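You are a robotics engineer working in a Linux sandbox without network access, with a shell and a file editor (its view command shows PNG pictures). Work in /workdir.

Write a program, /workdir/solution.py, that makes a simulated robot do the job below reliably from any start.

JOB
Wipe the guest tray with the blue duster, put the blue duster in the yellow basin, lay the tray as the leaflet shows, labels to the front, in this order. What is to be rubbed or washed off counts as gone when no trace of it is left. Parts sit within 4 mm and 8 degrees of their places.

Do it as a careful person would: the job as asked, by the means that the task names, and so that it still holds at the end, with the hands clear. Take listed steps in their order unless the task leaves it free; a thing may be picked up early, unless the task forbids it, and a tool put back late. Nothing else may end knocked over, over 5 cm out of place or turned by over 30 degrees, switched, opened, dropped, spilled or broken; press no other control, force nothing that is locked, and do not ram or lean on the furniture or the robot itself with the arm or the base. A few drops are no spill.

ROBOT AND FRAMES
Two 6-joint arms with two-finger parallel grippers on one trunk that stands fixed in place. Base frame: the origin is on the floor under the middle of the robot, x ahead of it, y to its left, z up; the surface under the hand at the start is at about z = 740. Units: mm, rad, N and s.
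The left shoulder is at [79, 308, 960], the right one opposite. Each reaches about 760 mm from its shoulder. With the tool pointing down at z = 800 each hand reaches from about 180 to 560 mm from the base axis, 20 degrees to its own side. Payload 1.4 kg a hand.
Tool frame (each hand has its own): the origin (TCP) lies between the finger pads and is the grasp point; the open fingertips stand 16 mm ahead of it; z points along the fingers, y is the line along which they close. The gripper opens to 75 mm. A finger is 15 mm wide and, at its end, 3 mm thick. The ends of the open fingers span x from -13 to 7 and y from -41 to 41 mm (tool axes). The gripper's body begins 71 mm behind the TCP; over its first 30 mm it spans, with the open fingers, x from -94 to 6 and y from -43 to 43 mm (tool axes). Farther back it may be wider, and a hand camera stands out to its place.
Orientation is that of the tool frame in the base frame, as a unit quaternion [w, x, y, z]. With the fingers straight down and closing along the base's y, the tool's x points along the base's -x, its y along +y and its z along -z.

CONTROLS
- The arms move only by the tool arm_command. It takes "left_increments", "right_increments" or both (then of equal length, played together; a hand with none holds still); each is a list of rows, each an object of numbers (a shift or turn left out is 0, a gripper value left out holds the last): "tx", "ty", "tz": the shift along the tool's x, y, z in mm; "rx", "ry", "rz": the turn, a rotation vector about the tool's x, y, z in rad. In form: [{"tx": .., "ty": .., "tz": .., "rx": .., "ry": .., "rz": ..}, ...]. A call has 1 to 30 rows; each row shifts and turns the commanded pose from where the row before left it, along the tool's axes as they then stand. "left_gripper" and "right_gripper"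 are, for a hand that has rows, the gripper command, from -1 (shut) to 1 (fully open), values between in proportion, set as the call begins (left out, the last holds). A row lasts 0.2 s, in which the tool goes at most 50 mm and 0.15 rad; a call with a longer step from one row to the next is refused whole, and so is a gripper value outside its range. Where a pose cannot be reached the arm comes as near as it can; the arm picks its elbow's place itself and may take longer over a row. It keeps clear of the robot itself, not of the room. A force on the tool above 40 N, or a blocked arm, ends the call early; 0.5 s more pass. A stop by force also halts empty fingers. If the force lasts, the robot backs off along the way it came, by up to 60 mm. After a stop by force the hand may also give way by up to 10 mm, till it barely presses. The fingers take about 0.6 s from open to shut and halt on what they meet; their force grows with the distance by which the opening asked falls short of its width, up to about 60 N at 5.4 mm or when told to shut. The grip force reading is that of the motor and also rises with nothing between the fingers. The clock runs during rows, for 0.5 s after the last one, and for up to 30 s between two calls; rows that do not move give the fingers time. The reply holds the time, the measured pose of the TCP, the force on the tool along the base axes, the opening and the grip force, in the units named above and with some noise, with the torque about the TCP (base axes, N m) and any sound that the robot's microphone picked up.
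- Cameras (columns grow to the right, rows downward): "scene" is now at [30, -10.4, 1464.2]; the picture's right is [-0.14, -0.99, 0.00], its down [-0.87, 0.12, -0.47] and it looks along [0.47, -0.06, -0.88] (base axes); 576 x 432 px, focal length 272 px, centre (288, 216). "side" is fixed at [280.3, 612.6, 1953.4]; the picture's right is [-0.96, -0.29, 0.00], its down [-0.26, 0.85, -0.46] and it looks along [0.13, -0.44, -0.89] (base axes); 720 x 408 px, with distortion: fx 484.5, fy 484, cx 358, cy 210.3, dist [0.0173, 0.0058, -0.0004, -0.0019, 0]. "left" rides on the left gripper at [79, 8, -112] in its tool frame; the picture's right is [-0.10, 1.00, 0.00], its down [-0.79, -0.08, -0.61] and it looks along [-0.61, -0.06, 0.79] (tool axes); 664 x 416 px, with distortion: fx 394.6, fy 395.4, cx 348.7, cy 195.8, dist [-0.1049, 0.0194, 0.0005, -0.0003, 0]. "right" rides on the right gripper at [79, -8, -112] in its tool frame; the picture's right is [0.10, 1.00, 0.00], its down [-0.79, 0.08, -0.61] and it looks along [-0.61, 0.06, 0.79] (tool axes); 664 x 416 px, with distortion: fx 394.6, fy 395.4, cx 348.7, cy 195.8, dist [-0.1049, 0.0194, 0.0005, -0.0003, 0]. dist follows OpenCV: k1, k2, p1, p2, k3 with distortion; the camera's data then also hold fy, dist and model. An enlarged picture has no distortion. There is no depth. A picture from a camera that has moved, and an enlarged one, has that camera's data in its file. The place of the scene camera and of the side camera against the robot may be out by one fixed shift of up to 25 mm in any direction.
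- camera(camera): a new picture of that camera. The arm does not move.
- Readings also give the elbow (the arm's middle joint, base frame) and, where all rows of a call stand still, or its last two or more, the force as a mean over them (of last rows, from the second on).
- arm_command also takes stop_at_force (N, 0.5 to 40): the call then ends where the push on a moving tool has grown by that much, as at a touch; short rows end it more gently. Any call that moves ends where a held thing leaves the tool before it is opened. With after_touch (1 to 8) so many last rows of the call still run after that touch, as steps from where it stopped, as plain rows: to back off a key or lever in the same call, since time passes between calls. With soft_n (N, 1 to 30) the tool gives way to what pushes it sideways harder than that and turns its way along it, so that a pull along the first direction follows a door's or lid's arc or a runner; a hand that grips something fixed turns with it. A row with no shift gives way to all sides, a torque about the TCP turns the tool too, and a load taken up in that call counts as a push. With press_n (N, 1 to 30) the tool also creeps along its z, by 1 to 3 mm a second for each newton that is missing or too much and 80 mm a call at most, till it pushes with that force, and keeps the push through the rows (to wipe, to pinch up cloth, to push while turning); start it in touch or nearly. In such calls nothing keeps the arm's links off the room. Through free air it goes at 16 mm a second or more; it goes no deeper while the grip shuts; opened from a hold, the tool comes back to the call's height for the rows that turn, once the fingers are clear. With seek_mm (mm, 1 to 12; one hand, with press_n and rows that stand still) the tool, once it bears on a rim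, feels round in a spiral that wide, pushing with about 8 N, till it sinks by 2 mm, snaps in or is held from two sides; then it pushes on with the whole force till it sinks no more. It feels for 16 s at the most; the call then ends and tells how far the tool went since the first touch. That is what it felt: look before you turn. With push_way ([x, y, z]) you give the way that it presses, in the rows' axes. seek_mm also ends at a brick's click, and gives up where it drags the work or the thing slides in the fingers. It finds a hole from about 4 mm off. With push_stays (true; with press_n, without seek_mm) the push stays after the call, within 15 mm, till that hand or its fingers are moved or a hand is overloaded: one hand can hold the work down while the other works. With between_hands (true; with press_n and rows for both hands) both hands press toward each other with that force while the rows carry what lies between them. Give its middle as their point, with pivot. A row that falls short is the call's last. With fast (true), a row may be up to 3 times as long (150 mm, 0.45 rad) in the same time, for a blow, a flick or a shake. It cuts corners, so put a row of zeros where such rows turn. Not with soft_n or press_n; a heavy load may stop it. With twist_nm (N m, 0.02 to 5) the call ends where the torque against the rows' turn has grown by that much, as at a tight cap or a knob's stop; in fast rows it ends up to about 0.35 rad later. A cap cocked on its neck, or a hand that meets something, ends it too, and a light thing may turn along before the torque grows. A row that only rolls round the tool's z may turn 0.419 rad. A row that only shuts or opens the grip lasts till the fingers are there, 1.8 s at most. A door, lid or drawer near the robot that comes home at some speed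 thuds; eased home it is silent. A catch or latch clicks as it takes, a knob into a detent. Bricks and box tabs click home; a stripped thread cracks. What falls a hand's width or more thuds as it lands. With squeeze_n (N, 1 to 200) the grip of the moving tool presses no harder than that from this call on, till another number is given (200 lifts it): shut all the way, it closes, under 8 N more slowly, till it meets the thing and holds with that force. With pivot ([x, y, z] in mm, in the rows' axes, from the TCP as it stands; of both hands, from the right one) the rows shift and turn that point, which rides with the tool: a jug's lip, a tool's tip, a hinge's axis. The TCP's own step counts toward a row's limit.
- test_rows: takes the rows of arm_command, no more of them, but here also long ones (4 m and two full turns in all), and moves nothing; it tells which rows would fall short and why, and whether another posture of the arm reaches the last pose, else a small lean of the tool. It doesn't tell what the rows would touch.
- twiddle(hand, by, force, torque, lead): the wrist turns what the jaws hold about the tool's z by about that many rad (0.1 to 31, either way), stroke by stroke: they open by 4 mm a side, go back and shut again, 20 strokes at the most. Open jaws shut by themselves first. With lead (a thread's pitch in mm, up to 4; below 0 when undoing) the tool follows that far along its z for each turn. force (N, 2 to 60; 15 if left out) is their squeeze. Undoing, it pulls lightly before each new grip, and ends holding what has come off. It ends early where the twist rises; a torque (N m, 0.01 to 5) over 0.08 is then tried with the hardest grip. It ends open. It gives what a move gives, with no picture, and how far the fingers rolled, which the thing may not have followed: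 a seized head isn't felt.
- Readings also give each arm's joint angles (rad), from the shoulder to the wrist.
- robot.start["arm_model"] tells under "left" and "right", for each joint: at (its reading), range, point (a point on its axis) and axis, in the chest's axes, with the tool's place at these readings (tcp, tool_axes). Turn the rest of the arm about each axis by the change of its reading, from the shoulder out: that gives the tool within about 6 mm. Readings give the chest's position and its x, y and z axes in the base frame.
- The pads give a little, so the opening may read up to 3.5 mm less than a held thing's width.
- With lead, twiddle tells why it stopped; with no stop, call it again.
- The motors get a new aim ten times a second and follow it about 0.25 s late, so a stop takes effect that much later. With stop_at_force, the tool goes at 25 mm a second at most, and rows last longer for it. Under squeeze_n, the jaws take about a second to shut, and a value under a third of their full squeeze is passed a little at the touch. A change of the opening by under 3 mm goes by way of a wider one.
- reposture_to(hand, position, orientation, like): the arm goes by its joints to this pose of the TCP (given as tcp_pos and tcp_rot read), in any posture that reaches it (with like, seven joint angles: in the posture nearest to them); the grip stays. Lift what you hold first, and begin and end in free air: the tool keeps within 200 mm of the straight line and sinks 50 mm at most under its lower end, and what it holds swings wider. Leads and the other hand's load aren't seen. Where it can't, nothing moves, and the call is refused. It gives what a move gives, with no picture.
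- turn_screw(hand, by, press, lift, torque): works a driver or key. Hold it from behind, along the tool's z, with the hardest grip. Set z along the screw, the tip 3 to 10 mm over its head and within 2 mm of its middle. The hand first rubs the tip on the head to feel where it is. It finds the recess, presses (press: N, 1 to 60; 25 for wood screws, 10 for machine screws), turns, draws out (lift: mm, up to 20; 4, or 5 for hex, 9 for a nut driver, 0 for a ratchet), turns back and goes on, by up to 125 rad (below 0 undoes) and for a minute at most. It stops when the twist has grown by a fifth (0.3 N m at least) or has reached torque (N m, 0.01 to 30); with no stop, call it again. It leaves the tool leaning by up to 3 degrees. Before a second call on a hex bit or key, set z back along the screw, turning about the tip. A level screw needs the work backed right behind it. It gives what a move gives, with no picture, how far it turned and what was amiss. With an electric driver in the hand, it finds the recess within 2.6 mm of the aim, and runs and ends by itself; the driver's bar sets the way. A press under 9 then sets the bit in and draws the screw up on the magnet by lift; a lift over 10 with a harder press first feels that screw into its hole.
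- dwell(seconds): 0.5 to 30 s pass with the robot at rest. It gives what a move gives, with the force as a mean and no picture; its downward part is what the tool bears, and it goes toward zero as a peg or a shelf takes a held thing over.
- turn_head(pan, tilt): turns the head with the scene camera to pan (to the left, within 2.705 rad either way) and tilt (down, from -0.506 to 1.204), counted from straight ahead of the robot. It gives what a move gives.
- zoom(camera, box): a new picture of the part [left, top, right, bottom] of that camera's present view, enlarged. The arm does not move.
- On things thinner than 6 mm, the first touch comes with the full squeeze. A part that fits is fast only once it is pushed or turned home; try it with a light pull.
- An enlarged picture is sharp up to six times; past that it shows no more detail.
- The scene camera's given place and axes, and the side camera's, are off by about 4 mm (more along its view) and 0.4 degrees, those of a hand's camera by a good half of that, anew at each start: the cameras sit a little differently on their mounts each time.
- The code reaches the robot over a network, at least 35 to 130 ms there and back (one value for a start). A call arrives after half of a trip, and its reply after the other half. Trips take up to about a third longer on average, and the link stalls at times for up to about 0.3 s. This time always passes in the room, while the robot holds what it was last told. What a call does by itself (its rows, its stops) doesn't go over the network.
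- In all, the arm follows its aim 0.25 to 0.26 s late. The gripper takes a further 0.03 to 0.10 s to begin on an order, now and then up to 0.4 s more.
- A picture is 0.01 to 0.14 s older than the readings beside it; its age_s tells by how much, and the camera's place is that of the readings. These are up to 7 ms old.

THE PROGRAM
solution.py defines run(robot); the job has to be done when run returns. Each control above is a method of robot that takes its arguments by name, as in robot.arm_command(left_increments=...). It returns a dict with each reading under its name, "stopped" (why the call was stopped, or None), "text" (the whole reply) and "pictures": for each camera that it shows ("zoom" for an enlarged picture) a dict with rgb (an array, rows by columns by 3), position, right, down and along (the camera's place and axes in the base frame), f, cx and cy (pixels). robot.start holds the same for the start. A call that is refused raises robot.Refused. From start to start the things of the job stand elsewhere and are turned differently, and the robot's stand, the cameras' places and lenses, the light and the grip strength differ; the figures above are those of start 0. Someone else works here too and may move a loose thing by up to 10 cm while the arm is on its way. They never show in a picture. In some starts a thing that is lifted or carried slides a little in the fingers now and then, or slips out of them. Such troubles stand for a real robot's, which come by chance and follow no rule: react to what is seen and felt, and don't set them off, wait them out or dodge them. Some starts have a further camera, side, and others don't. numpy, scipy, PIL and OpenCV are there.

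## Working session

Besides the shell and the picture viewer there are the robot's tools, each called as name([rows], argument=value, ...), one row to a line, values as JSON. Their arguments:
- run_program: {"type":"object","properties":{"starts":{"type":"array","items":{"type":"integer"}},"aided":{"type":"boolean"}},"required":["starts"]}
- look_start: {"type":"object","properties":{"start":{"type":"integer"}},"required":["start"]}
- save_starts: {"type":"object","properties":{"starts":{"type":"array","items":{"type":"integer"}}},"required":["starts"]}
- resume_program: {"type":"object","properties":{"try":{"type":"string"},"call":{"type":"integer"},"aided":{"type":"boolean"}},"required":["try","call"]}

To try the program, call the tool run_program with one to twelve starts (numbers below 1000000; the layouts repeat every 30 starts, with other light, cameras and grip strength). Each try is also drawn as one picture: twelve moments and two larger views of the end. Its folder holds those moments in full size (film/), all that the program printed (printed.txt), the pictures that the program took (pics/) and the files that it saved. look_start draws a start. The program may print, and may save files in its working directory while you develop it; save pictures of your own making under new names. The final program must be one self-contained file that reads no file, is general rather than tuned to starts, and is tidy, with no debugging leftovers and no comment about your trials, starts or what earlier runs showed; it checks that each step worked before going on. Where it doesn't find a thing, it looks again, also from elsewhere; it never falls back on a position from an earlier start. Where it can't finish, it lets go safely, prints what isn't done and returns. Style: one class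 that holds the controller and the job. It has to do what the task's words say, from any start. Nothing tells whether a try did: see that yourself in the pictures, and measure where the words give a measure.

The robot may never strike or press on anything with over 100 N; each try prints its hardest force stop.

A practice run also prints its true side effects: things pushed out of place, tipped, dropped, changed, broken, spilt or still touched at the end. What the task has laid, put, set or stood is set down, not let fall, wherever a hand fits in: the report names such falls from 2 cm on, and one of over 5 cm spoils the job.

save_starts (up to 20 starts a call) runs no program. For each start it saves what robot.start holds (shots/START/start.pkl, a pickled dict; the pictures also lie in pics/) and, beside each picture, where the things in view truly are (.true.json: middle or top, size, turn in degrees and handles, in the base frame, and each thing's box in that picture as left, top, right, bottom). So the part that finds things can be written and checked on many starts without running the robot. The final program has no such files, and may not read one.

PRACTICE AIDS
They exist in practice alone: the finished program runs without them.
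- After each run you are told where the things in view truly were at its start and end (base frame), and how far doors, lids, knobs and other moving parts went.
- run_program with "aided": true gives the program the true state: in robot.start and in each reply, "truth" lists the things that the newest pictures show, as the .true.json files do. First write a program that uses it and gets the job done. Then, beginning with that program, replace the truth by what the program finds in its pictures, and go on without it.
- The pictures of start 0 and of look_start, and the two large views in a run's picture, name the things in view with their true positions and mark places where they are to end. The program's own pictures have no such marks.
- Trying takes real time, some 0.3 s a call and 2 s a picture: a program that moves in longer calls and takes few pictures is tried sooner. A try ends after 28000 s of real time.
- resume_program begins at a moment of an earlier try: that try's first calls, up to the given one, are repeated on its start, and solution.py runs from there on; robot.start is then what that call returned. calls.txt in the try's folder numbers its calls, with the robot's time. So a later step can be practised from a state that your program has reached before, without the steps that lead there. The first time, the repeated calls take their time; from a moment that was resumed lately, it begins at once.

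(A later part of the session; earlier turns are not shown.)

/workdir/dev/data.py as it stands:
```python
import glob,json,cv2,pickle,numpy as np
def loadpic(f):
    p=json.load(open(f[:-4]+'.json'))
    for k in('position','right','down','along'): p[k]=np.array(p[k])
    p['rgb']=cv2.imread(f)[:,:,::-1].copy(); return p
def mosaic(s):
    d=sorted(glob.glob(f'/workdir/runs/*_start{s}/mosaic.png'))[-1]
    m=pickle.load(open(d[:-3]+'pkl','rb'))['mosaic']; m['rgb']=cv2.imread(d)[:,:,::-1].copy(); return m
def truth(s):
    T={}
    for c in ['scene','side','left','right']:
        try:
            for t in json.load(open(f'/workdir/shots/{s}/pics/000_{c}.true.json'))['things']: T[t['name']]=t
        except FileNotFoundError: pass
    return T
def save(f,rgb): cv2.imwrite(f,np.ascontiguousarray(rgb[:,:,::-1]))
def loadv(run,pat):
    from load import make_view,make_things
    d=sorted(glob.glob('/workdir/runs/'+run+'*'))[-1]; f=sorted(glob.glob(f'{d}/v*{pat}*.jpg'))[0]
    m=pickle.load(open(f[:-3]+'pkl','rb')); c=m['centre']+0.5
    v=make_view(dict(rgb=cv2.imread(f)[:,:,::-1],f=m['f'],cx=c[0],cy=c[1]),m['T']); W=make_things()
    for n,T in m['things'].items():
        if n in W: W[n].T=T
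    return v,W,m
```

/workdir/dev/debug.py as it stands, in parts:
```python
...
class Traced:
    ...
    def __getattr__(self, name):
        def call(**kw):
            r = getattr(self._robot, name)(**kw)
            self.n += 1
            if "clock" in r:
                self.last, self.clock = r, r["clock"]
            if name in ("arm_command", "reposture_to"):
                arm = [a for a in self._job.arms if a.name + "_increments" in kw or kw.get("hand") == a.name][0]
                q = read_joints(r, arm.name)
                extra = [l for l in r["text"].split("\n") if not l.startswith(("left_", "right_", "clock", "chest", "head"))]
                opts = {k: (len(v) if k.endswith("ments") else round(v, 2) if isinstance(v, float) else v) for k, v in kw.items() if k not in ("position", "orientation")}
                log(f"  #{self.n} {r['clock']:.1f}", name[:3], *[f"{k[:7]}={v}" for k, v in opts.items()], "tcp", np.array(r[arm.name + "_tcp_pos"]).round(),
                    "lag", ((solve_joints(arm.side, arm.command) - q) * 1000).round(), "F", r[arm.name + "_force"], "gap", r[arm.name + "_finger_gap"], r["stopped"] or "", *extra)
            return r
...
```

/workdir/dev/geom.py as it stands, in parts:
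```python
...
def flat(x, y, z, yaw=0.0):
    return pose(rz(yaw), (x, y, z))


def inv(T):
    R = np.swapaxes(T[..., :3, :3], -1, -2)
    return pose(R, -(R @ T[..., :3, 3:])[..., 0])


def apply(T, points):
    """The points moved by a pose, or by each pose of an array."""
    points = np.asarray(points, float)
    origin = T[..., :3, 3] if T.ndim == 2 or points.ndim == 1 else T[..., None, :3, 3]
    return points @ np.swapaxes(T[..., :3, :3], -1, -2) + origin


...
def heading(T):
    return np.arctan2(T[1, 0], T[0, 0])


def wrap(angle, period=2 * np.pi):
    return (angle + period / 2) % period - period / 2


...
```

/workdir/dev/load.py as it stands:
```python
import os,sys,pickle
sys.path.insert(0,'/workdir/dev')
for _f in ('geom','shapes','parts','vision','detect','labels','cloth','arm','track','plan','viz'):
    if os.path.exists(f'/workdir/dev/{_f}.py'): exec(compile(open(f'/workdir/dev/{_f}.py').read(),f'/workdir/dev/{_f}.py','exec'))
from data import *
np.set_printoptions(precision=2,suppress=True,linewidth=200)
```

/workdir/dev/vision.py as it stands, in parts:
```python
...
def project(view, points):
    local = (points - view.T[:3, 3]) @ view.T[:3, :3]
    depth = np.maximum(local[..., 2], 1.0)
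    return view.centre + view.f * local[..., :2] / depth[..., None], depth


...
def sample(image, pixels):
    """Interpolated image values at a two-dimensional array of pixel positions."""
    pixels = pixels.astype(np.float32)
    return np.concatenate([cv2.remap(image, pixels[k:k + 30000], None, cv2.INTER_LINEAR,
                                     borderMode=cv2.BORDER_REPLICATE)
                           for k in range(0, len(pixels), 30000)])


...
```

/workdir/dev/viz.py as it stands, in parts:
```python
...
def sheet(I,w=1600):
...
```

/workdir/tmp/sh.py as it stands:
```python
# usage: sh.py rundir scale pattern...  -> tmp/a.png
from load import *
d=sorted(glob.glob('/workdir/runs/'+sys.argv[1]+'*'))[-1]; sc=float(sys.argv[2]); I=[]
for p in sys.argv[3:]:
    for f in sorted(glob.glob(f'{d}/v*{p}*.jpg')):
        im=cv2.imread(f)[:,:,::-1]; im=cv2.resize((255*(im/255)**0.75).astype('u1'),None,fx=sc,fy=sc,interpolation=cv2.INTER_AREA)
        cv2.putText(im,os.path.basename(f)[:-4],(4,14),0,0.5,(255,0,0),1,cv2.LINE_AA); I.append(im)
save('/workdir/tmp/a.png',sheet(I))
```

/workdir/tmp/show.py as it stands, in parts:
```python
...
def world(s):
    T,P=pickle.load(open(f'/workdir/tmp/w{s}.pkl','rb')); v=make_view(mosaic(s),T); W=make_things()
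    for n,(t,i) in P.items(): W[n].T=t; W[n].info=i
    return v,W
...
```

```bash
cd /workdir && sed -i 's/if not l.startswith(("left_", "right_", "clock", "chest", "head"))/if not l.startswith(("left", "right", "clock", "chest", "head"))/' dev/debug.py && sed -e 's/  \(left\|right\) joints allow[^]]*\]//' runs/018_start1/trace.txt | head -280 | cut -c1-170 | awk 'NR<=20 || NR>=150'
```

```text
  #1 0.8 rep hand=left tcp [ 216.  512. 1009.] lag [ 2. -0.  0. -2.  0.  2.] F [-1.4, -0.5, -0.3] gap 74.9 
  #2 5.3 arm left_in=20 tcp [-155.  515.  948.] lag [ -2.   9.  -9. -15.  -0.  -3.] F [1.1, -1.4, -0.7] gap 74.9
  #3 6.1 rep hand=right tcp [ 296. -409.  953.] lag [ 1.  0.  0. -0. -0.  0.] F [0.6, 0.1, 0.4] gap 75.0 
  #4 10.7 arm right_i=20 tcp [-153. -518.  946.] lag [ -7.  10. -18.   1.  -3.   5.] F [1.3, 0.7, -0.5] gap 75.0
  overview v001_scene
survey( <> )
 survey -> <>
  overview v002_scene
take( duster <> )
calibrate( right )
  #20 24.0 arm right_i=30 tcp [305. -20. 921.] lag [139.  46. -31. -20.  -5.  80.] F [0.2, 0.2, 1.1] gap 75.0
  #21 25.0 arm right_i=2 tcp [271.  20. 912.] lag [  5.   9. -10.  -5.  -2.   3.] F [-0.2, -1.0, -0.2] gap 75.0
  look v003_right_ <sup 0.62 n498 [  4.2 -11.2   4. ] [-39.  25. -15.]> back glass:0.26
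  #23 28.2 arm right_i=12 tcp [247. -76. 897.] lag [  4. -15.  12. -13.   9.  -7.] F [0.6, 1.0, 0.0] gap 75.0
  look v004_right_ <sup 0.64 n971 [ 3.8 -1.3 -1. ] [ 8. -1.  2.]>
  #25 31.6 arm right_i=13 tcp [329. -51. 916.] lag [-4.  8. -7.  8. -6. -9.] F [-0.7, -1.2, 0.4] gap 75.0
  look v005_right_ <sup 0.85 n348 [-2.2  0.8 -0.5] [-4. -2. -0.]>
  #27 36.3 arm right_i=20 tcp [ 321. -210.  896.] lag [ -5. -10.   6. -12.   3.   7.] F [1.3, 0.4, 0.0] gap 75.0
  look v006_right_duster <sup 0.64 n517 [-1.9 -0.5 -0.6] [1. 4. 2.]>
 sight -> True
  #139 371.8 arm right_i=3 tcp [345.  36. 770.] lag [  4.  18.  22. -26.  -1.  -7.] F [1.2, 0.0, 4.7] gap 54.8
  #140 373.8 arm squeeze=200.0 right_g=-1.0 right_i=2 tcp [344.  37. 770.] lag [ -0.  18.  22. -27.  -2.  -7.] F [0.7, 0.8, 5.3] gap 11.1
 take -> True
put( <set aside right cost 1.1 w11 op11/55 tilt0 to [ 344. -213.  744.]> )
  #141 378.8 arm right_i=22 tcp [ 347. -221.  787.] lag [ -3.   7.   5.  -1.  -3. -36.] F [0.1, 0.8, 0.3] gap 10.5
  #142 379.9 arm right_i=3 tcp [ 343. -219.  770.] lag [  5.  10.   4. -12.  -9. -34.] F [-1.1, -0.5, 2.1] gap 10.5
  #143 381.1 arm right_g=0.47 right_i=2 tcp [ 344. -217.  769.] lag [ -1.   6.   3.  -5.  -9. -16.] F [-1.1, -0.1, 2.1] gap 54.4
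  #144 382.2 arm right_i=3 tcp [ 342. -218.  793.] lag [ -1. -14. -15.  15.  -2.  -8.] F [0.3, -0.6, -1.2] gap 54.4
  look v026_right_duster <sup 0.81 n185 [-2.7  0.3 -0.3] [0. 9. 0.]>
 sight -> True
 put -> True
survey( )
  #146 389.0 arm right_i=30 tcp [  56. -498. 1014.] lag [-767.  437. -208. -207.   -8.   10.] F [0.5, 1.5, -0.5] gap 54.4
  #147 390.9 arm right_i=7 tcp [-156. -513.  946.] lag [  5.  11. -17.  -1.  -4.  15.] F [0.9, 0.3, 0.3] gap 54.4
  overview v027_scene
 survey -> <>
  overview v028_scene
lay( carton rack )
take( carton rack <lay left cost 1.4 w40 op64/52 tilt10 to [465. 193. 744.]> )
  #161 398.9 arm left_in=30 tcp [391. 556. 939.] lag [-275.  228. -165.  -91.  -44.  446.] F [-1.7, -1.4, -0.3] gap 55.4
  #162 400.9 arm left_in=7 tcp [510. 485. 894.] lag [-12.   8.   4. -20.  -5.   3.] F [-2.3, -0.9, -0.3] gap 55.4
  look v029_left_carton_rack <sup 0.66 n656 [ 0.5  0.4 -0.2] [ 5. -1. -1.]>
   fit carton rack <sup 0.96 n183 [ 0.3  0.  -0. ] [ 0.  0. -2.]>
 sight -> True
  #164 402.8 arm left_gr=0.71 left_in=6 tcp [520. 484. 796.] lag [-11.   9.  27. -25.  -4.  -8.] F [-0.8, 0.0, 0.8] gap 64.5
  look v030_left_carton_rack <sup 0.55 n287 [-0.3  0.1 -0.1] [-1. -0. -1.]> soap dish:0.22
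   fit carton rack <sup 0.95 n167 [-0.2  0.1 -0. ] [ 0. -0.  0.]>
 sight -> True
  #166 404.4 arm left_in=4 tcp [519. 480. 765.] lag [-10.  11.  17. -17.   7.  -4.] F [-0.4, 0.7, 0.2] gap 64.5
 settle -> 0
  #167 406.3 arm squeeze=35.0 left_gr=-1.0 left_in=2 tcp [518. 480. 762.] lag [-10.   6.  12. -10.   9.  -2.] F [-1.5, -0.3, 0.2] gap 39.7
 take -> True
put( <lay left cost 1.8 w40 op40/52 tilt10 to [465. 193. 744.]> )
  #168 410.7 arm left_in=19 tcp [465. 191. 785.] lag [-10.   9.  15. -15.   1.  -9.] F [-0.7, 0.3, 0.2] gap 39.7
  look v031_left_carton_rack <sup 0.73 n72 [ 1.2 -0.2  0.6] [ 1. -3.  0.]> front glass:0.26
 fit_grip -> [<sup 0.92 n98 [ 0.1  0.5 -0.3] [-0.  0.  3.]> <sup 0.92 n98 [ 0.1  0.5 -0.3] [0. 0. 3.]>]
  #170 411.8 arm left_in=2 tcp [465. 192. 770.] lag [-11.   9.  10. -12. -14.  -8.] F [-0.4, -0.7, -0.7] gap 39.7
  #171 412.6 arm left_in=1 tcp [466. 192. 771.] lag [ -8. -21.   7. -10.  -2.  -2.] F [1.3, -0.5, -1.7] gap 39.7
 settle -> 1
  look v032_left_carton_rack <sup 0.72 n46 [ 0.  -1.   0.9] [-1.  0. -3.]> front glass:0.25
 fit_grip -> [<sup 0.88 n98 [ 0.1  0.5 -0.3] [-0.  0.  2.]> <sup 0.88 n98 [ 0.1  0.5 -0.4] [0. 2. 2.]>]
 settle -> 0
  #173 413.7 arm left_in=2 tcp [466. 191. 765.] lag [-10.  12.   6. -14. -10.  -2.] F [-0.2, 0.5, 0.8] gap 39.7
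  #174 414.8 arm left_gr=0.38 left_in=2 tcp [466. 191. 764.] lag [-10.   8.   7. -17. -10.  -2.] F [-0.6, 1.4, -0.1] gap 51.5
  #175 416.0 arm left_in=3 tcp [464. 193. 804.] lag [ -9. -14. -10.   3.  -3.  -2.] F [0.2, 1.3, -1.0] gap 51.5
  look v033_left_carton_rack <sup 0.73 n94 [-1.3 -0.   1.3] [-0.  4. -2.]> front glass:0.24
   fit carton rack <sup 0.92 n178 [ 1.3 -0.1 -0. ] [ 0. -0.  4.]>
 sight -> True
 put -> True
lay( bottle stand )
take( bottle stand <lay left cost 1.3 w52 op75/72 tilt0 to [382. 189. 744.]> )
  #177 422.8 arm left_in=30 tcp [328. 538. 889.] lag [ 113.  -48.   56.  -33.   27. -165.] F [1.4, 1.4, -0.5] gap 51.5
  #178 423.9 arm left_in=3 tcp [305. 561. 892.] lag [  1. -21.  28. -22.  14.  -6.] F [0.2, 0.5, 0.0] gap 51.5
  look v034_left_bottle_stand <sup 0.81 n220 [-0.8  1.6  0.2] [ 4. -1. -1.]>
   fit bottle stand <sup 0.96 n193 [-0.4  0.5  0. ] [ 0. -0. -0.]>
 sight -> True
  #180 425.9 arm left_gr=1.0 left_in=6 tcp [298. 586. 792.] lag [  1.  16.  22. -26.  12.   5.] F [0.5, 0.8, 0.6] gap 74.5
  look v035_left_bottle_stand <sup 0.82 n84 [-0.1 -0.2 -0.5] [-3.  1.  3.]>
   fit bottle stand <sup 0.94 n201 [-0.3  0.4  0. ] [ 0. -0. -1.]>
 sight -> True
  #182 427.3 arm left_in=3 tcp [297. 586. 763.] lag [ -1.  12.  22. -25.   9.   5.] F [0.5, 0.6, 1.2] gap 74.5
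 settle -> 0
  #183 429.2 arm squeeze=35.0 left_gr=-1.0 left_in=2 tcp [296. 585. 761.] lag [ -1.  11.  16. -16.   9.   5.] F [0.8, -0.1, 2.1] gap 51.6
 take -> True
put( <lay left cost 1.5 w52 op52/72 tilt0 to [382. 189. 744.]> )
  #184 435.9 arm left_in=30 tcp [394. 242. 884.] lag [-185.  165.  222. -379.    1.  193.] F [2.9, -0.1, -1.2] gap 51.6
  #185 438.3 arm left_in=9 tcp [381. 191. 785.] lag [-15.   4.  16. -19.  -1.  -9.] F [-1.2, 0.6, -0.3] gap 51.6
  look v036_left_bottle_stand <sup 0.88 n199 [ 1.   1.2 -0.7] [2. 3. 1.]>
 fit_grip -> [<sup 0.90 n128 [ 0.2 -0.2  0.4] [-5. -4.  2.]> <sup 0.90 n128 [ 0.3 -0.2  0.4] [-6. -8.  2.]>]
  #187 439.4 arm left_in=2 tcp [381. 192. 770.] lag [-15.  10.  14. -20. -15.  -4.] F [0.0, 0.4, 0.2] gap 51.6
  #188 440.4 arm left_in=2 tcp [383. 191. 770.] lag [ -8.  -4.  11. -21.   8.   3.] F [0.8, 0.3, -1.0] gap 51.6
 settle -> 1
  look v037_left_bottle_stand <sup 0.90 n167 [ 0.1 -0.3  0.7] [-1.  2. -2.]>
 fit_grip -> [<sup 0.87 n134 [ 0.3 -0.2  0.3] [-5. -4.  2.]> <sup 0.87 n134 [ 0.3 -0.2  0.5] [ -7. -11.   2.]>]
 settle -> 0
  #190 441.5 arm left_in=2 tcp [384. 191. 764.] lag [-14.  15.   6. -14. -11.  -9.] F [-0.6, 0.8, 1.3] gap 51.6
  #191 442.9 arm left_gr=0.91 left_in=2 tcp [384. 191. 764.] lag [-15.  17.   5. -14. -11. -11.] F [0.1, 0.7, 0.3] gap 71.6
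  #192 444.0 arm left_in=3 tcp [385. 192. 799.] lag [-11. -17.  -0.  -2.  -4.  -4.] F [-1.3, 0.4, -0.7] gap 71.6
  look v038_left_bottle_stand <sup 0.85 n189 [-1.1 -0.8  0.5] [-3.  5. -3.]> front glass:0.17
   fit bottle stand <sup 0.94 n201 [ 1.8  1.2 -0. ] [-0. -0.  2.]>
 sight -> True
 put -> True
lay( soap dish )
take( soap dish <lay left cost 3.9 w58 op75/70 tilt20 to [305. 185. 744.]> )
  #194 450.8 arm left_in=30 tcp [558. 367. 890.] lag [ -2.  12.  -6.  -6.  -6. -12.] F [-0.9, -0.2, 0.5] gap 71.6
  look v039_left_soap_dish <sup 0.70 n422 [0.  0.3 0.7] [ 3. -3. -0.]>
   fit soap dish <sup 0.52 n166 [ 1.   1.5 -0. ] [-0.  0.  4.]>
 sight -> True
  #196 455.6 arm left_gr=1.0 left_in=20 tcp [593. 545. 777.] lag [ -3. -26.  62. -41.   8.  -2.] F [1.3, 0.3, -1.0] gap 74.6
  look v040_left_soap_dish <sup 0.00 n0 [0. 0. 0.] [0. 0. 0.]>
   fit soap dish <sup 0.61 n121 [ 1.6  6.2 -0. ] [ 0. -0.  3.]>
 sight -> True
 take -> False
lay( soap dish )
take( soap dish <lay left cost 4.2 w4 op28/16 tilt15 to [305. 185. 744.]> )
  #198 460.3 arm left_in=20 tcp [565. 371. 891.] lag [-13. -35.  35. -26. -11.   6.] F [2.4, 0.1, 0.5] gap 74.6
  look v041_left_soap_dish <sup 0.71 n404 [0.3 0.3 1.8] [ 2. -3. -1.]>
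   fit soap dish <sup 0.56 n166 [-3.7 -4.1 -0. ] [-0.  0. -8.]>
 sight -> True
  #200 465.0 arm left_gr=-0.25 left_in=20 tcp [603. 513. 790.] lag [ -4. -12.  66. -30.  10.  -4.] F [1.3, 0.7, 1.2] gap 27.8
  look v042_left_soap_dish <sup 0.00 n0 [0. 0. 0.] [0. 0. 0.]>
   fit soap dish <sup 0.61 n133 [-1.1  1.1 -0. ] [-0.  0. -5.]>
 sight -> True
  #202 466.3 arm left_in=3 tcp [599. 511. 771.] lag [ -2.  -6.  46. -27.  11.   8.] F [2.3, 0.8, 0.5] gap 27.8
  #203 467.2 arm left_in=2 tcp [596. 511. 770.] lag [ -6. -14.  18.  -6.  -6.   0.] F [-1.6, -0.6, 0.0] gap 27.8
 settle -> 1
  #204 470.1 arm squeeze=20.0 left_gr=-1.0 left_in=2 tcp [596. 511. 770.] lag [ -6. -14.  20.  -7.  -6.   0.] F [-0.3, -0.7, -1.5] gap 3.6
 take -> True
put( <lay left cost 0.7 w4 op4/16 tilt14 to [305. 185. 744.]> )
  #205 476.7 arm left_in=30 tcp [438. 218. 903.] lag [-421.  -63.  690. -464. -156. 1020.] F [3.2, -0.6, -0.9] gap 3.6
  #206 481.1 arm left_in=19 tcp [331. 186. 793.] lag [-15.  11.  12. -14. -10. -13.] F [1.2, 0.3, -0.6] gap 3.5
  look v043_left_soap_dish <sup 0.89 n366 [-1.5  1.6  0.1] [ 6.  7. -2.]>
 fit_grip -> [<sup 0.65 n93 [0.7 1.2 0.4] [ 9.  7. -6.]> <sup 0.69 n93 [0.8 2.4 0.8] [-39.   3.   9.]>]
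  #208 482.2 arm left_in=2 tcp [328. 184. 775.] lag [-15.   8.  14. -14.   3. -10.] F [0.2, -0.4, 0.0] gap 3.5
  #209 483.0 arm left_in=1 tcp [328. 186. 776.] lag [-13. -23.   9.  -9.  -2.   2.] F [0.5, -0.2, -0.9] gap 3.5
  #210 483.7 arm left_in=1 tcp [330. 186. 775.] lag [-12. -10.  11. -14.  -1.  -2.] F [0.2, -0.8, 0.3] gap 3.5
 settle -> 2
  look v044_left_soap_dish <sup 0.90 n287 [0.2 0.5 0.9] [ 2.  0. -1.]>
 fit_grip -> [<sup 0.72 n94 [ 0.8  1.6 -1.6] [-15. -14.   2.]> <sup 0.77 n94 [ 0.7  2.1 -2.9] [-46.  -0.   8.]>]
  #212 484.8 arm left_in=2 tcp [327. 186. 776.] lag [-13. -11.   6.   3. -10.  -7.] F [0.5, -0.3, -0.7] gap 3.5
  #213 485.8 arm left_in=2 tcp [328. 186. 780.] lag [-13. -16.   6.  -5.  -3.  -4.] F [1.5, -0.3, -1.0] gap 3.5
  #214 486.6 arm left_in=1 tcp [325. 187. 778.] lag [-10. -10.   8.  -7.   5.  -0.] F [0.6, 0.2, -0.7] gap 3.5
  #215 487.7 arm left_in=3 tcp [328. 187. 776.] lag [ -8.  10.  -8.  14.  -2. -11.] F [-1.7, 1.6, -1.8] gap 3.5
 settle -> 4
  #216 488.7 arm left_in=2 tcp [328. 187. 772.] lag [-10.  18.  -5. -13.   8.   2.] F [-1.2, 1.7, 2.6] gap 3.5
  #217 489.9 arm left_gr=-0.58 left_in=2 tcp [329. 187. 771.] lag [-11.  18.  -5. -13.   8.  -3.] F [-1.2, -0.2, 0.8] gap 15.6
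  #218 490.8 arm left_in=2 tcp [327. 189. 791.] lag [-12. -15.  -4.   3.  -0.  -3.] F [-0.1, -0.2, -0.6] gap 15.6
  look v045_left_soap_dish <sup 0.89 n309 [-0.8  0.2  0.6] [ 2.  3. -3.]>
   fit soap dish <sup 0.70 n108 [-1.3  2.  -0. ] [-0.  0.  5.]>
 sight -> True
 put -> True
```

```bash
cd /workdir && ./py ../tmp/sh.py 018_start1 0.75 046 047 040 041 && ls -la --time-style=full-iso runs/018_start1/ | head -8; ls -la --time-style=full-iso solution.py
```

```text
total 9796
drwxr-xr-x  4 agent agent    4096 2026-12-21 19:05:15.539311214 +0000 .
drwxr-xr-x 54 agent agent    4096 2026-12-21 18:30:55.663403721 +0000 ..
-rw-r--r--  1 agent agent    6147 1970-01-01 00:00:00.000000000 +0000 calls.txt
drwxr-xr-x  2 agent agent    4096 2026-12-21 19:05:15.519311215 +0000 film
-rw-r--r--  1 agent agent 1215728 1970-01-01 00:00:00.000000000 +0000 film.png
drwxr-xr-x  2 agent agent   12288 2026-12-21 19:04:27.410580250 +0000 pics
-rw-r--r--  1 agent agent     248 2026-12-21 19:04:20.451313688 +0000 printed.txt
-rw-r--r-- 1 agent agent 104319 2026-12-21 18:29:35.574495157 +0000 solution.py
```

View /workdir/tmp/a.png

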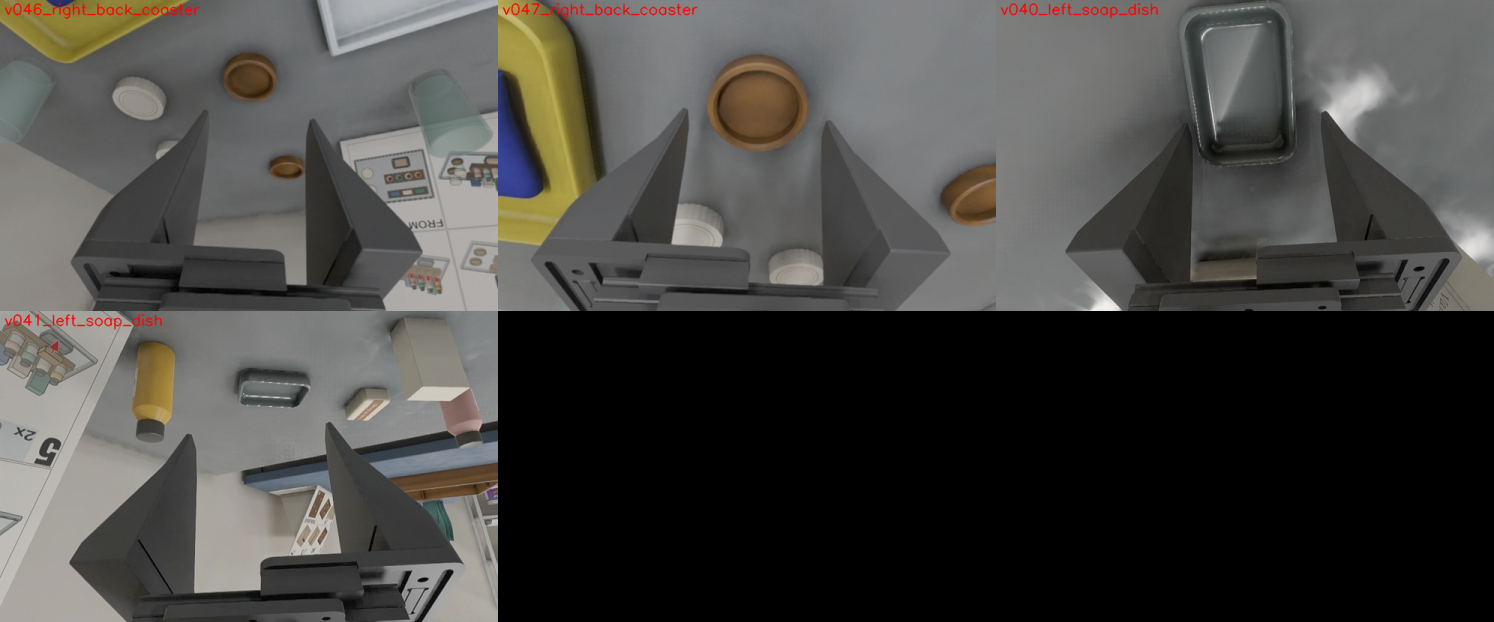

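```bash
cd /workdir && sed -e 's/  \(left\|right\) joints allow[^]]*\]//' -e 's/ lag \[[^]]*\]//' runs/018_start1/trace.txt | sed -n 20,150p | grep -v "sight\|overview" | cut -c1-120; cat runs/018_start1/printed.txt runs/018_start9/printed.txt
```

```text
  #29 38.4 arm right_g=0.47 right_i=7 tcp [ 343. -215.  788.] F [0.7, 0.2, 0.9] gap 54.9
  look v007_right_duster <sup 0.64 n249 [-0.3 -0.8 -1.1] [-6.  2. -4.]>
  #31 39.9 arm right_i=4 tcp [ 343. -215.  768.] F [-0.3, 1.0, 5.5] gap 54.9
  #32 42.4 arm squeeze=200.0 right_g=-1.0 right_i=2 tcp [ 343. -215.  768.] F [0.8, -0.1, 8.1] gap 10.4
 take -> True
rub( right <>  )
  #33 46.8 arm right_i=19 tcp [312.  88. 798.] F [0.3, 0.2, 0.5] gap 10.2
  look v008_right_duster <sup 0.63 n319 [1.1 2.1 2.5] [ 7. -8.  2.]>
   fit tray <sup 0.72 n136 [-0.7 -0.4 -0. ] [ 0.  0. -6.]>
  #35 53.6 arm right_i=30 tcp [384.  51. 771.] F [0.5, 2.3, 2.4] gap 10.2
  #36 60.1 arm right_i=30 tcp [366.  77. 770.] F [-2.5, -0.7, 4.7] gap 10.2
  #37 66.8 arm right_i=30 tcp [386.   9. 771.] F [2.2, 1.8, 2.4] gap 10.2
  #38 69.5 arm right_i=11 tcp [319.  93. 771.] F [0.1, -2.6, 4.9] gap 10.2
 rub -> True
rub( right <>  )
  #39 72.7 arm right_i=13 tcp [380.  93. 798.] F [0.0, 1.3, 0.8] gap 10.2
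  look v009_right_duster <sup 0.51 n324 [ 0.4 -0.4  1.1] [ 2. -4. -1.]> conditioner:0.23
   fit tray <sup 0.97 n61 [-1.1  1.1  0. ] [ 0.  0. -6.]>
  #41 79.5 arm right_i=30 tcp [451.  41. 771.] F [2.0, 1.8, 2.0] gap 10.2
  #42 86.1 arm right_i=30 tcp [406.  81. 770.] F [-1.6, -1.0, 3.2] gap 10.2
  #43 92.7 arm right_i=30 tcp [477.  33. 771.] F [0.1, 3.1, 2.0] gap 10.2
  #44 96.6 arm right_i=17 tcp [385.  99. 770.] F [-1.2, -1.8, 3.2] gap 10.2
 rub -> True
rub( right <>  )
  #45 102.2 arm right_i=25 tcp [372. 176. 795.] F [1.2, 1.1, 0.1] gap 9.8
  look v010_right_duster <sup 0.68 n225 [ 1.3  0.3 -0.2] [-1. -3. -8.]>
   fit tray <sup 0.96 n47 [-0.2 -1.1 -0. ] [-0.  0. -2.]>
  #47 109.0 arm right_i=30 tcp [444. 142. 768.] F [1.7, 2.9, 2.4] gap 9.7
  #48 115.5 arm right_i=30 tcp [414. 184. 768.] F [2.7, 0.7, 1.3] gap 9.7
  #49 122.1 arm right_i=30 tcp [386. 130. 767.] F [1.5, 0.9, 1.9] gap 9.7
  #50 128.2 arm right_i=28 tcp [380. 181. 767.] F [-1.0, -1.9, 3.5] gap 9.7
 rub -> True
rub( right <>  )
  #51 134.4 arm right_i=28 tcp [309. 170. 797.] F [0.6, 0.0, -0.2] gap 9.5
  look v011_right_duster <sup 0.66 n370 [1.8 0.5 2.1] [ 3. -4.  5.]>
   fit tray <sup 0.80 n85 [-2.7 -1.5 -0. ] [ -0.   0. -15.]>
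  #53 141.3 arm right_i=30 tcp [377. 177. 774.] F [1.8, 4.0, 1.8] gap 9.5
  #54 147.9 arm right_i=30 tcp [357. 182. 774.] F [2.0, 2.3, 2.2] gap 9.5
  #55 154.4 arm right_i=30 tcp [328. 111. 771.] F [-1.3, -1.2, 2.7] gap 9.5
  #56 160.0 arm right_i=25 tcp [318. 177. 772.] F [-1.4, -2.8, 3.4] gap 9.5
 rub -> True
put( <set aside right cost 1.3 w10 op10/55 tilt28 to [342.  39. 744.]> )
  #57 165.6 arm right_i=25 tcp [347.  35. 790.] F [-0.4, 0.3, 0.8] gap 9.5
  #58 166.7 arm right_i=3 tcp [346.  35. 773.] F [-0.9, 0.0, 1.4] gap 9.5
  #59 167.9 arm right_g=0.47 right_i=2 tcp [346.  35. 772.] F [0.3, -1.1, 0.3] gap 55.2
  #60 168.9 arm right_i=2 tcp [344.  34. 790.] F [-0.4, -0.2, -1.1] gap 55.2
  look v012_right_duster <sup 0.70 n135 [-1.9 -0.3  0.7] [-5.  0.  4.]>
 put -> True
survey( )
  #62 175.6 arm right_i=30 tcp [ -96. -517.  977.] F [0.7, 1.1, -0.6] gap 55.2
  #63 176.5 arm right_i=2 tcp [-156. -511.  950.] F [2.5, 1.5, 0.2] gap 55.2
 survey -> <>
take( duster <> )
calibrate( left )
  #76 184.6 arm left_in=30 tcp [325. 385. 934.] F [-0.3, -0.2, 0.7] gap 74.9
  #77 186.3 arm left_in=6 tcp [361. 300. 910.] F [-0.2, 0.8, 0.2] gap 74.9
  look v014_left_ <sup 0.79 n270 [ 3.3 -3.1  4.1] [-21. -31.  26.]>
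  #79 189.7 arm left_in=13 tcp [285. 259. 896.] F [-0.1, 0.3, -0.3] gap 74.9
  look v015_left_ <sup 0.77 n895 [4.6 0.9 4.4] [-3. -5.  2.]>
  #81 193.1 arm left_in=13 tcp [369. 222. 916.] F [-1.6, 0.9, 0.0] gap 74.9
  look v016_left_ <sup 0.80 n573 [ 2.4  0.8 -1. ] [ 5.  6. -0.]>
  #83 197.1 arm left_in=16 tcp [316.  38. 888.] F [-0.6, 0.9, -0.3] gap 74.9
  look v017_left_duster <sup 0.83 n380 [-1.1 -1.   2.7] [-12.   2.  -1.]>
  #85 199.0 arm left_gr=0.47 left_in=6 tcp [341.  31. 790.] F [-0.3, 0.6, 0.1] gap 55.1
  look v018_left_duster <sup 0.72 n169 [-0.3 -0.3  0.6] [-5. -2. -1.]>
  #87 200.4 arm left_in=4 tcp [339.  30. 769.] F [0.0, 1.1, 4.2] gap 55.1
  #88 202.9 arm squeeze=200.0 left_gr=-1.0 left_in=2 tcp [339.  30. 769.] F [0.5, -0.2, 6.1] gap 10.3
 take -> True
rub( left <>  )
  #89 207.1 arm left_in=18 tcp [302. 256. 798.] F [0.3, -0.3, 1.3] gap 10.3
  look v019_left_duster <sup 0.68 n153 [-1.9 -0.7 -0.1] [-3.  1.  5.]>
   fit tray <sup 0.74 n130 [ 0.2  0.4 -0. ] [ 0. -0. -1.]>
  #91 213.8 arm left_in=30 tcp [391. 174. 768.] F [1.0, -1.5, 4.1] gap 10.2
  #92 220.3 arm left_in=30 tcp [315. 196. 767.] F [0.1, 2.2, 7.4] gap 10.2
  #93 225.5 arm left_in=23 tcp [308. 250. 768.] F [0.8, -1.5, 6.0] gap 10.2
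 rub -> True
rub( left <>  )
  #94 228.9 arm left_in=14 tcp [370. 259. 796.] F [0.3, 0.0, 1.0] gap 10.2
  look v020_left_duster <sup 0.79 n264 [-0.1  0.  -0.3] [3. 0. 0.]>
   fit tray <sup 0.95 n47 [-1.2  0.1 -0. ] [ 0.  0. -2.]>
  #96 235.7 arm left_in=30 tcp [459. 177. 770.] F [1.6, -2.0, 3.9] gap 10.2
  #97 242.2 arm left_in=30 tcp [408. 209. 769.] F [2.5, -0.4, 4.6] gap 10.2
  #98 248.4 arm left_in=28 tcp [374. 251. 769.] F [0.8, -1.5, 5.8] gap 10.2
 rub -> True
rub( left <>  )
  #99 251.4 arm left_in=12 tcp [397. 202. 799.] F [1.0, -0.4, 0.4] gap 10.2
  look v021_left_duster <sup 0.73 n94 [ 0.7 -0.2  0.3] [-1. -4.  1.]>
   fit tray <sup 0.97 n75 [-1.  -0.1  0. ] [-0. -0. -1.]>
  #101 258.2 arm left_in=30 tcp [412. 186. 768.] F [-3.2, 0.5, 6.9] gap 10.2
  #102 264.8 arm left_in=30 tcp [447. 190. 769.] F [0.2, -2.1, 4.5] gap 10.2
  #103 271.3 arm left_in=30 tcp [421. 171. 770.] F [1.2, -1.8, 3.7] gap 10.2
  #104 277.9 arm left_in=30 tcp [415. 155. 770.] F [2.8, 0.6, 4.8] gap 10.2
  #105 284.4 arm left_in=30 tcp [410. 187. 768.] F [-2.9, 2.2, 5.7] gap 10.2
  #106 291.0 arm left_in=30 tcp [448. 189. 769.] F [2.0, -1.5, 4.5] gap 10.2
  #107 297.5 arm left_in=30 tcp [417. 171. 769.] F [-0.8, -1.9, 4.6] gap 10.2
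  #108 304.1 arm left_in=30 tcp [416. 155. 770.] F [2.6, 0.8, 4.9] gap 10.2
  #109 310.6 arm left_in=30 tcp [412. 188. 768.] F [-2.8, 0.3, 6.0] gap 10.2
  #110 317.2 arm left_in=30 tcp [448. 192. 770.] F [2.7, -1.8, 4.2] gap 10.2
  #111 323.8 arm left_in=30 tcp [419. 171. 769.] F [0.4, -2.2, 4.6] gap 10.2
  #112 330.3 arm left_in=30 tcp [415. 156. 770.] F [2.9, -0.6, 5.1] gap 10.3
  #113 336.9 arm left_in=30 tcp [411. 188. 768.] F [-4.0, 1.2, 5.8] gap 10.2
  #114 340.0 arm left_in=13 tcp [409. 199. 769.] F [1.2, -1.5, 5.7] gap 10.3
 rub -> True
put( <set aside left cost 0.9 w10 op10/55 tilt2 to [342.  39. 744.]> )
  #115 343.6 arm left_in=15 tcp [339.  36. 792.] F [-0.4, 0.4, 0.9] gap 10.3
  #116 345.0 arm left_in=4 tcp [339.  38. 773.] F [-1.1, 0.6, 1.8] gap 10.3
  #117 350.7 arm left_gr=0.47 left_in=2 tcp [339.  39. 771.] F [-0.2, -0.1, 1.6] gap 55.4
  #118 351.7 arm left_in=2 tcp [339.  40. 791.] F [0.6, -0.5, -0.4] gap 55.4
  look v022_left_duster <sup 0.67 n143 [-0.8 -1.4  2.1] [-6. -4.  1.]> back glass:0.01
 put -> True
survey( )
  #120 358.4 arm left_in=30 tcp [-133.  516.  962.] F [2.2, -0.9, -0.5] gap 55.4
  #121 359.1 arm left_in=1 tcp [-154.  514.  950.] F [1.4, -1.2, -0.5] gap 55.4
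 survey -> <>
take( duster <> )
  #134 367.1 arm right_i=30 tcp [389. -85. 920.] F [-2.2, -0.9, -0.4] gap 55.2
  #135 368.5 arm right_i=4 tcp [328.  23. 891.] F [-1.8, -2.7, -0.3] gap 55.2
  look v024_right_duster <sup 0.68 n227 [-0.2 -1.3 -1.3] [-4. -2.  0.]>
  #137 370.6 arm right_g=0.47 right_i=7 tcp [348.  34. 790.] F [-0.1, -0.3, 1.0] gap 55.2
  look v025_right_duster <sup 0.85 n98 [0.2 1.1 0.4] [ 3. -5.  0.]>
  #139 371.8 arm right_i=3 tcp [345.  36. 770.] F [1.2, 0.0, 4.7] gap 54.8
missing []
marks 72 [ 8. 11. 13. 17. 60.]
marks 0 []
wiped True 390.9
carton rack 1 416.0 [ 0.2  1.3 -0. ]
bottle stand 1 444.0 [-1.1  1.9 -0. ]
soap dish 2 490.8 [-2.  -1.2 -0. ]
back coaster 4 527.2 None
front coaster 4 578.6 [189.3 253.5  -4. ]
missing []
marks 72 [ 8.  9. 11. 14. 51.]
marks 0 []
wiped True 319.3
carton rack 1 362.8 [ 0.8  1.6 -0. ]
bottle stand 1 385.7 [-1.   0.5 -0. ]
soap dish 1 416.0 [-0.8  0.4 -0. ]
back coaster 4 459.1 None
front coaster 1 500.1 [2.2 1.4 0. ]
```

```bash
cd /workdir && cat > tmp/c1.py <<'E'
from load import *
C=pickle.load(open('/workdir/tmp/closeups.pkl','rb'))
print(type(C),len(C))
x=C[0] if isinstance(C,list) else C[list(C)[0]]
print(type(x), [type(y) for y in x] if isinstance(x,(tuple,list)) else list(x))
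if isinstance(C,dict): print(list(C))
E
./py ../tmp/c1.py; grep -l closeups tmp/*.py; cat tmp/show.py tmp/both.sh; ls runs/008_start4 | head; ls runs | tr '\n' ' '
```

```text
<class 'list'> 42
<class 'tuple'> [<class 'str'>, <class 'numpy.ndarray'>, <class 'float'>, <class 'numpy.ndarray'>, <class 'numpy.ndarray'>]
tmp/c1.py
from load import *
def world(s):
    T,P=pickle.load(open(f'/workdir/tmp/w{s}.pkl','rb')); v=make_view(mosaic(s),T); W=make_things()
    for n,(t,i) in P.items(): W[n].T=t; W[n].info=i
    return v,W
if __name__=='__main__':
    s=int(sys.argv[1]); v,W=world(s)
    K=[o for o in W.values() if o.T is not None]
    im=draw(v,K,s=1,gamma=0.8)
    for o in K:
        u=project(v,middle_of(o))[0]; cv2.putText(im,o.name,(int(u[0])-30,int(u[1])),0,0.5,(0,0,255),1,cv2.LINE_AA)
    save('/workdir/tmp/a.png',im)
#!/bin/bash
# usage: both.sh script n...   (splits the starts over two processes)
S=$1; shift; A=(); B=(); i=0
for n in "$@"; do if (( i % 2 == 0 )); then A+=($n); else B+=($n); fi; i=$((i+1)); done
/workdir/py ../tmp/$S "${A[@]}" > /tmp/o0.txt 2>&1 &
/workdir/py ../tmp/$S "${B[@]}" > /tmp/o1.txt 2>&1; wait
cat /tmp/o0.txt /tmp/o1.txt | sort -n -s -k1,1
calls.txt
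film.png
printed.txt
solution.py
002_start1 004_start4 005_start4 006_start4 007_start0 007_start1 007_start2 007_start3 007_start4 007_start5 008_start4 009_start1 009_start3 010_start1 010_start3 011_start22 011_start6 012_start0 012_start1 012_start10 012_start11 012_start2 012_start3 012_start4 012_start5 012_start6 012_start7 012_start8 012_start9 013_start12 013_start13 013_start14 013_start15 013_start16 013_start17 013_start18 013_start19 013_start20 014_start21 014_start22 014_start23 014_start24 014_start25 014_start26 014_start27 014_start28 014_start29 015_start9 016_start9 017_start9 018_start1 018_start9 
```

```bash
cd /workdir && cat > tmp/c1.py <<'E'
from load import *
C=pickle.load(open('/workdir/tmp/closeups.pkl','rb'))
for i,(n,rgb,f,c,T) in enumerate(C): print(i,n,rgb.shape,round(f),c,T.shape,T[:3,3].round() if T.ndim==2 else T)
E
./py ../tmp/c1.py | head -42 | cut -c1-100; ls tmp/w*.pkl | wc -l; cat tmp/det.py; python3 -c "
import json
for t in json.load(open('/workdir/shots/1/pics/000_scene.true.json'))['things'][:4]: print(t)"
```

```text
0 tray (4, 4) 514 [297.4 195. ] (432, 576, 3) [[[ 98 102 103]
  [ 98 103 104]
  [ 96 102 102]
  ...
  [ 73  74  71]
  [ 74  74  71]
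  [ 74  74  70]]

 [[ 97 102 102]
  [ 96 101 102]
  [ 97 102 102]
  ...
  [ 72  73  70]
  [ 74  74  71]
  [ 78  78  74]]

 [[ 96 102 102]
  [ 97 103 103]
  [ 97 102 102]
  ...
  [ 74  74  71]
  [ 74  75  71]
  [ 79  80  75]]

 ...

 [[ 18  19  19]
  [ 18  19  18]
  [ 17  18  18]
  ...
  [ 39  41  42]
  [ 39  40  42]
  [ 39  40  43]]

 [[ 18  19  18]
  [ 17  19  18]
  [ 16  18  17]
  ...
  [ 39  42  43]
  [ 39  41  43]
  [ 38  39  42]]

31
from load import *
NAME={'guest tray':'tray','teak bottle stand':'bottle stand','teak carton rack':'carton rack','dental kit carton':'dental kit','vanity kit carton':'vanity kit','shower cap carton':'shower cap','grey soap dish':'soap dish','wrapped guest soap':'soap','teak coaster':'coaster','tooth glass':'glass','shampoo miniature':'shampoo','conditioner miniature':'conditioner','shower gel miniature':'shower gel','body lotion miniature':'body lotion','basin':'basin'}
def survey(s):
    m=mosaic(s); v=make_view(m,shifted(given_pose(m),[0,0,0])); W=make_things(); t0=time.time()
    maps=colour_maps(v,table_colour(v)); find_tray(v,maps,W['tray']); t1=time.time()
    known=lambda:[t for t in W.values() if t.T is not None]
    find_leaflet(v,W['leaflet']); find(v,maps,[W['basin']],known()); t2=time.time()
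    find(v,maps,[t for t in W.values() if t.T is None and t.name!='leaflet'],known()); t3=time.time()
    return v,W,(t1-t0,t2-t1,t3-t2)
def compare(s,W):
    A=[];B=[];N=[];Y=[]
    for n,t in truth(s).items():
        if n not in NAME: continue
        c=np.array(t.get('centre',t.get('top'))[:2]); C=[o for o in W.values() if (o.name==NAME[n] or NAME[n] in('coaster','glass') and NAME[n] in o.name) and o.T is not None]
        if not C: continue
        o=min(C,key=lambda o:np.linalg.norm(o.T[:2,3]-c)); A.append(o.T[:2,3]);B.append(c);N.append(o.name);Y.append(0 if o.shape.turns==ROUND else np.degrees(wrap(heading(o.T)-np.radians(t['yaw']),np.pi)))
    A=np.array(A);B=np.array(B); d=B-A; ok=np.linalg.norm(d-np.median(d,0),axis=1)<12
    a=A-A[ok].mean(0); b=B-B[ok].mean(0); z=((b[ok]@[1,1j])*np.conj(a[ok]@[1,1j])).sum(); e=np.abs((b@[1,1j])-(a@[1,1j])*z/abs(z))
    return 'shift %s scale %.4f rms %.1f'%(np.median(d,0).round(),abs(z)/(a[ok]**2).sum(),np.sqrt((e[ok]**2).mean())),[(n,round(x,1),round(y)) for n,x,y in zip(N,e.tolist(),Y) if x>2.5 or abs(y)>2.5]
if __name__=='__main__':
  for s in map(int,sys.argv[1:]):
    v,W,t=survey(s); print(s,np.round(t,1),'missing',[o.name for o in W.values() if o.T is None],*compare(s,W),'weak',[(o.name,np.round(o.info,2).tolist()) for o in W.values() if o.T is not None and len(o.info)>1 and o.info[0]<0.85],flush=True)
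    pickle.dump((v.T,{n:(o.T,getattr(o,'info',None)) for n,o in W.items()}),open(f'/workdir/tmp/w{s}.pkl','wb'))
{'name': 'blue duster', 'centre': [346.0, -211.0, 750.0], 'corners': [[397.0, -258.0, 745.0], [395.0, -160.0, 756.0], [291.0, -170.0, 751.0], [298.0, -261.0, 762.0]], 'top_z': 762.0, 'box': [364, 240, 397, 275]}
{'name': 'guest tray', 'centre': [386.0, 133.0, 750.0], 'size': [354.0, 258.0, 20.0], 'yaw': -88.0, 'tilt': 0, 'foot_top_z': [740.0, 760.0], 'box': [225, 187, 337, 269]}
{'name': 'basin', 'top': [346.0, -211.0, 744.0], 'size': [184.0, 164.0], 'yaw': -85.0}
{'name': 'teak bottle stand', 'centre': [299.0, 577.0, 752.0], 'size': [192.0, 52.0, 24.0], 'yaw': 85.0, 'tilt': 0, 'foot_top_z': [740.0, 764.0], 'box': [134, 203, 189, 232]}Traceback (most recent call last):
  File "/workdir/dev/../tmp/c1.py", line 3, in <module>
    for i,(n,rgb,f,c,T) in enumerate(C): print(i,n,rgb.shape,round(f),c,T.shape,T[:3,3].round() if T.ndim==2 else T)
                                         ~~~~~^^^^^^^^^^^^^^^^^^^^^^^^^^^^^^^^^^^^^^^^^^^^^^^^^^^^^^^^^^^^^^^^^^^^^^
BrokenPipeError: [Errno 32] Broken pipe
```

```bash
cd /workdir && cat > tmp/lab0.py <<'E'
from load import *
sys.path.insert(0,'/workdir/tmp')
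from show import world
from det import NAME
def true_world(s):
    v,W=world(s); tr=truth(s); dy=wrap(heading(W['tray'].T)-np.radians(tr['guest tray']['yaw']),np.pi)
    Y={}
    for n,t in tr.items():
        if NAME.get(n) in W and W[NAME[n]].T is not None and 'yaw' in t: Y[NAME[n]]=np.radians(t['yaw'])+dy
    return v,W,Y
if __name__=='__main__':
  I=[]
  for s in range(30):
    v,W,Y=true_world(s)
    for n in ('shampoo','conditioner','shower gel','body lotion'):
        t=W[n]
        if n not in Y: continue
        T=flat(*t.T[:3,3],Y[n]); e=apply(inv(T),v.T[:3,3]); off=np.degrees(wrap(np.arctan2(e[1],e[0])+np.pi/2))
        if abs(off)<60 and len(I)<24:
            a,z=np.meshgrid(np.radians(np.arange(-120,120,1.))-np.pi/2,np.arange(66,20,-0.4))
            P=np.stack([17.5*np.cos(a),17.5*np.sin(a),z],-1)
            im=sample(v.rgb,project(v,apply(T,P.reshape(-1,3)).reshape(P.shape))[0]); im=(255*(im/255)**0.7).astype('u1')
            im[:,120]=[255,0,0]; cv2.putText(im,f'{s} {off:.0f}',(2,12),0,0.4,(255,0,0),1); I.append(im)
  C=pickle.load(open('/workdir/tmp/closeups.pkl','rb'))
  print([(i,c[0],round(c[2])) for i,c in enumerate(C)])
  save('/workdir/tmp/a.png',sheet(I,1450))
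E
./py ../tmp/lab0.py
```

```text
[(0, 'tray', 514), (1, 'corner', 1624), (2, 'corner', 1624), (3, 'corner', 1624), (4, 'corner', 1624), (5, 'right', 1624), (6, 'right', 1624), (7, 'right', 1624), (8, 'right', 1624), (9, 'right', 1624), (10, 'right', 1624), (11, 'blue duster', 1624), (12, 'guest tray', 1218), (13, 'teak bottle stand', 1218), (14, 'shampoo miniature', 1624), (15, 'conditioner miniature', 1624), (16, 'shower gel miniature', 1624), (17, 'body lotion miniature', 1624), (18, 'teak carton rack', 1218), (19, 'dental kit carton', 1624), (20, 'vanity kit carton', 1624), (21, 'shower cap carton', 1624), (22, 'grey soap dish', 1624), (23, 'wrapped guest soap', 1624), (24, 'teak coaster', 1624), (25, 'tooth glass', 1624), (26, 'leaflet', 1624), (27, 'hz blue duster', 752), (28, 'hz teak bottle stand', 437), (29, 'hz shampoo miniature', 752), (30, 'hz conditioner miniature', 756), (31, 'hz shower gel miniature', 753), (32, 'hz body lotion miniature', 755), (33, 'hz teak carton rack', 437), (34, 'hz dental kit carton', 754), (35, 'hz vanity kit carton', 755), (36, 'hz shower cap carton', 754), (37, 'hz grey soap dish', 754), (38, 'hz wrapped guest soap', 753), (39, 'hz teak coaster', 751), (40, 'hz tooth glass', 753), (41, 'hz cover', 756)]
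```

View /workdir/tmp/a.png

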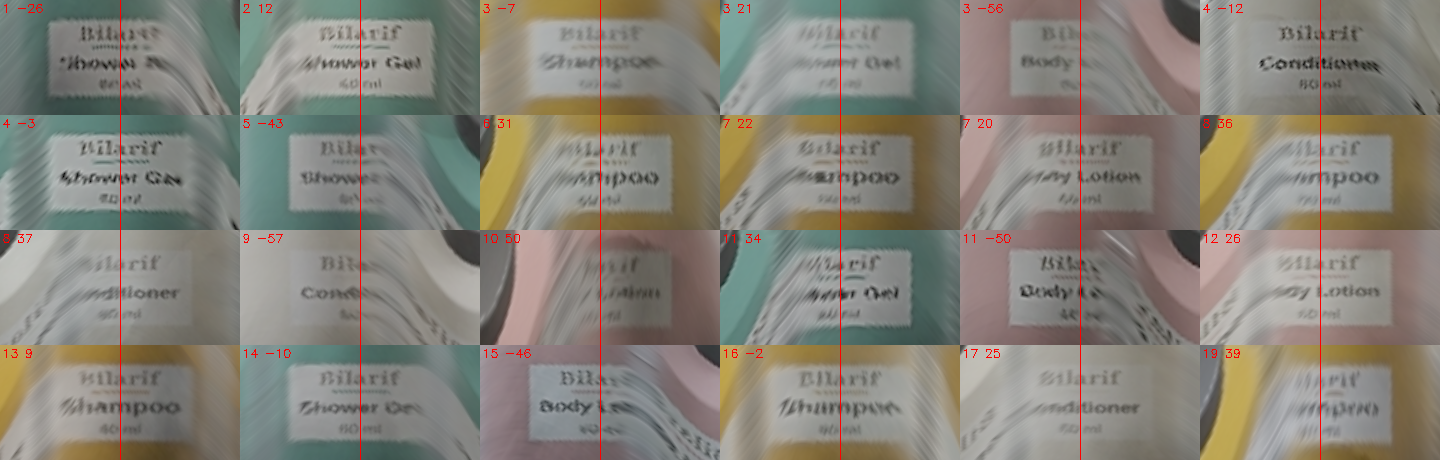

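```bash
cd /workdir && cat > tmp/lab1.py <<'E'
from lab0 import *
I=[]
for n in ('dental kit','vanity kit','shower cap'):
  k=0
  for s in range(30):
    v,W,Y=true_world(s); t=W[n]
    if n not in Y: continue
    yaw=Y[n]+wrap(heading(t.T)-Y[n],np.pi)
    T=flat(*t.T[:3,3],yaw); e=apply(inv(T),v.T[:3,3]); off=np.degrees(wrap(np.arctan2(e[1],e[0])+np.pi/2))
    if (abs(off)<70 or abs(off)>165) and k<14:
        k+=1
        x,z=np.meshgrid(np.arange(-25,25,0.45),np.arange(t.shape.height+3,-3,-0.45))
        P=np.stack([x,np.full(x.shape,-11 if abs(off)<90 else 11),z],-1)
        im=sample(v.rgb,project(v,apply(T,P.reshape(-1,3)).reshape(P.shape))[0]); im=(255*(im/255)**0.7).astype('u1')
        cv2.putText(im,f'{s} {off:.0f}',(2,12),0,0.4,(255,0,0),1); I.append(im)
for s in range(14):
    v,W,Y=true_world(s); t=W['soap']; n='soap'
    if n not in Y: continue
    T=flat(*t.T[:3,3],Y[n]+wrap(heading(t.T)-Y[n],np.pi))
    x,y=np.meshgrid(np.arange(-32,32,0.29),np.arange(14,-14,-0.29)); P=np.stack([x,y,np.full(x.shape,22)],-1)
    im=sample(v.rgb,project(v,apply(T,P.reshape(-1,3)).reshape(P.shape))[0]); I.append((255*(im/255)**0.7).astype('u1'))
save('/workdir/tmp/a.png',sheet(I,1570))
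E
./py ../tmp/lab1.py 2>&1 | tail -3; cat py
```

```text
#!/bin/bash
cd /workdir/dev; PYTHONPATH=/workdir/dev:$PYTHONPATH OPENBLAS_NUM_THREADS=1 exec python3 "$@"
```

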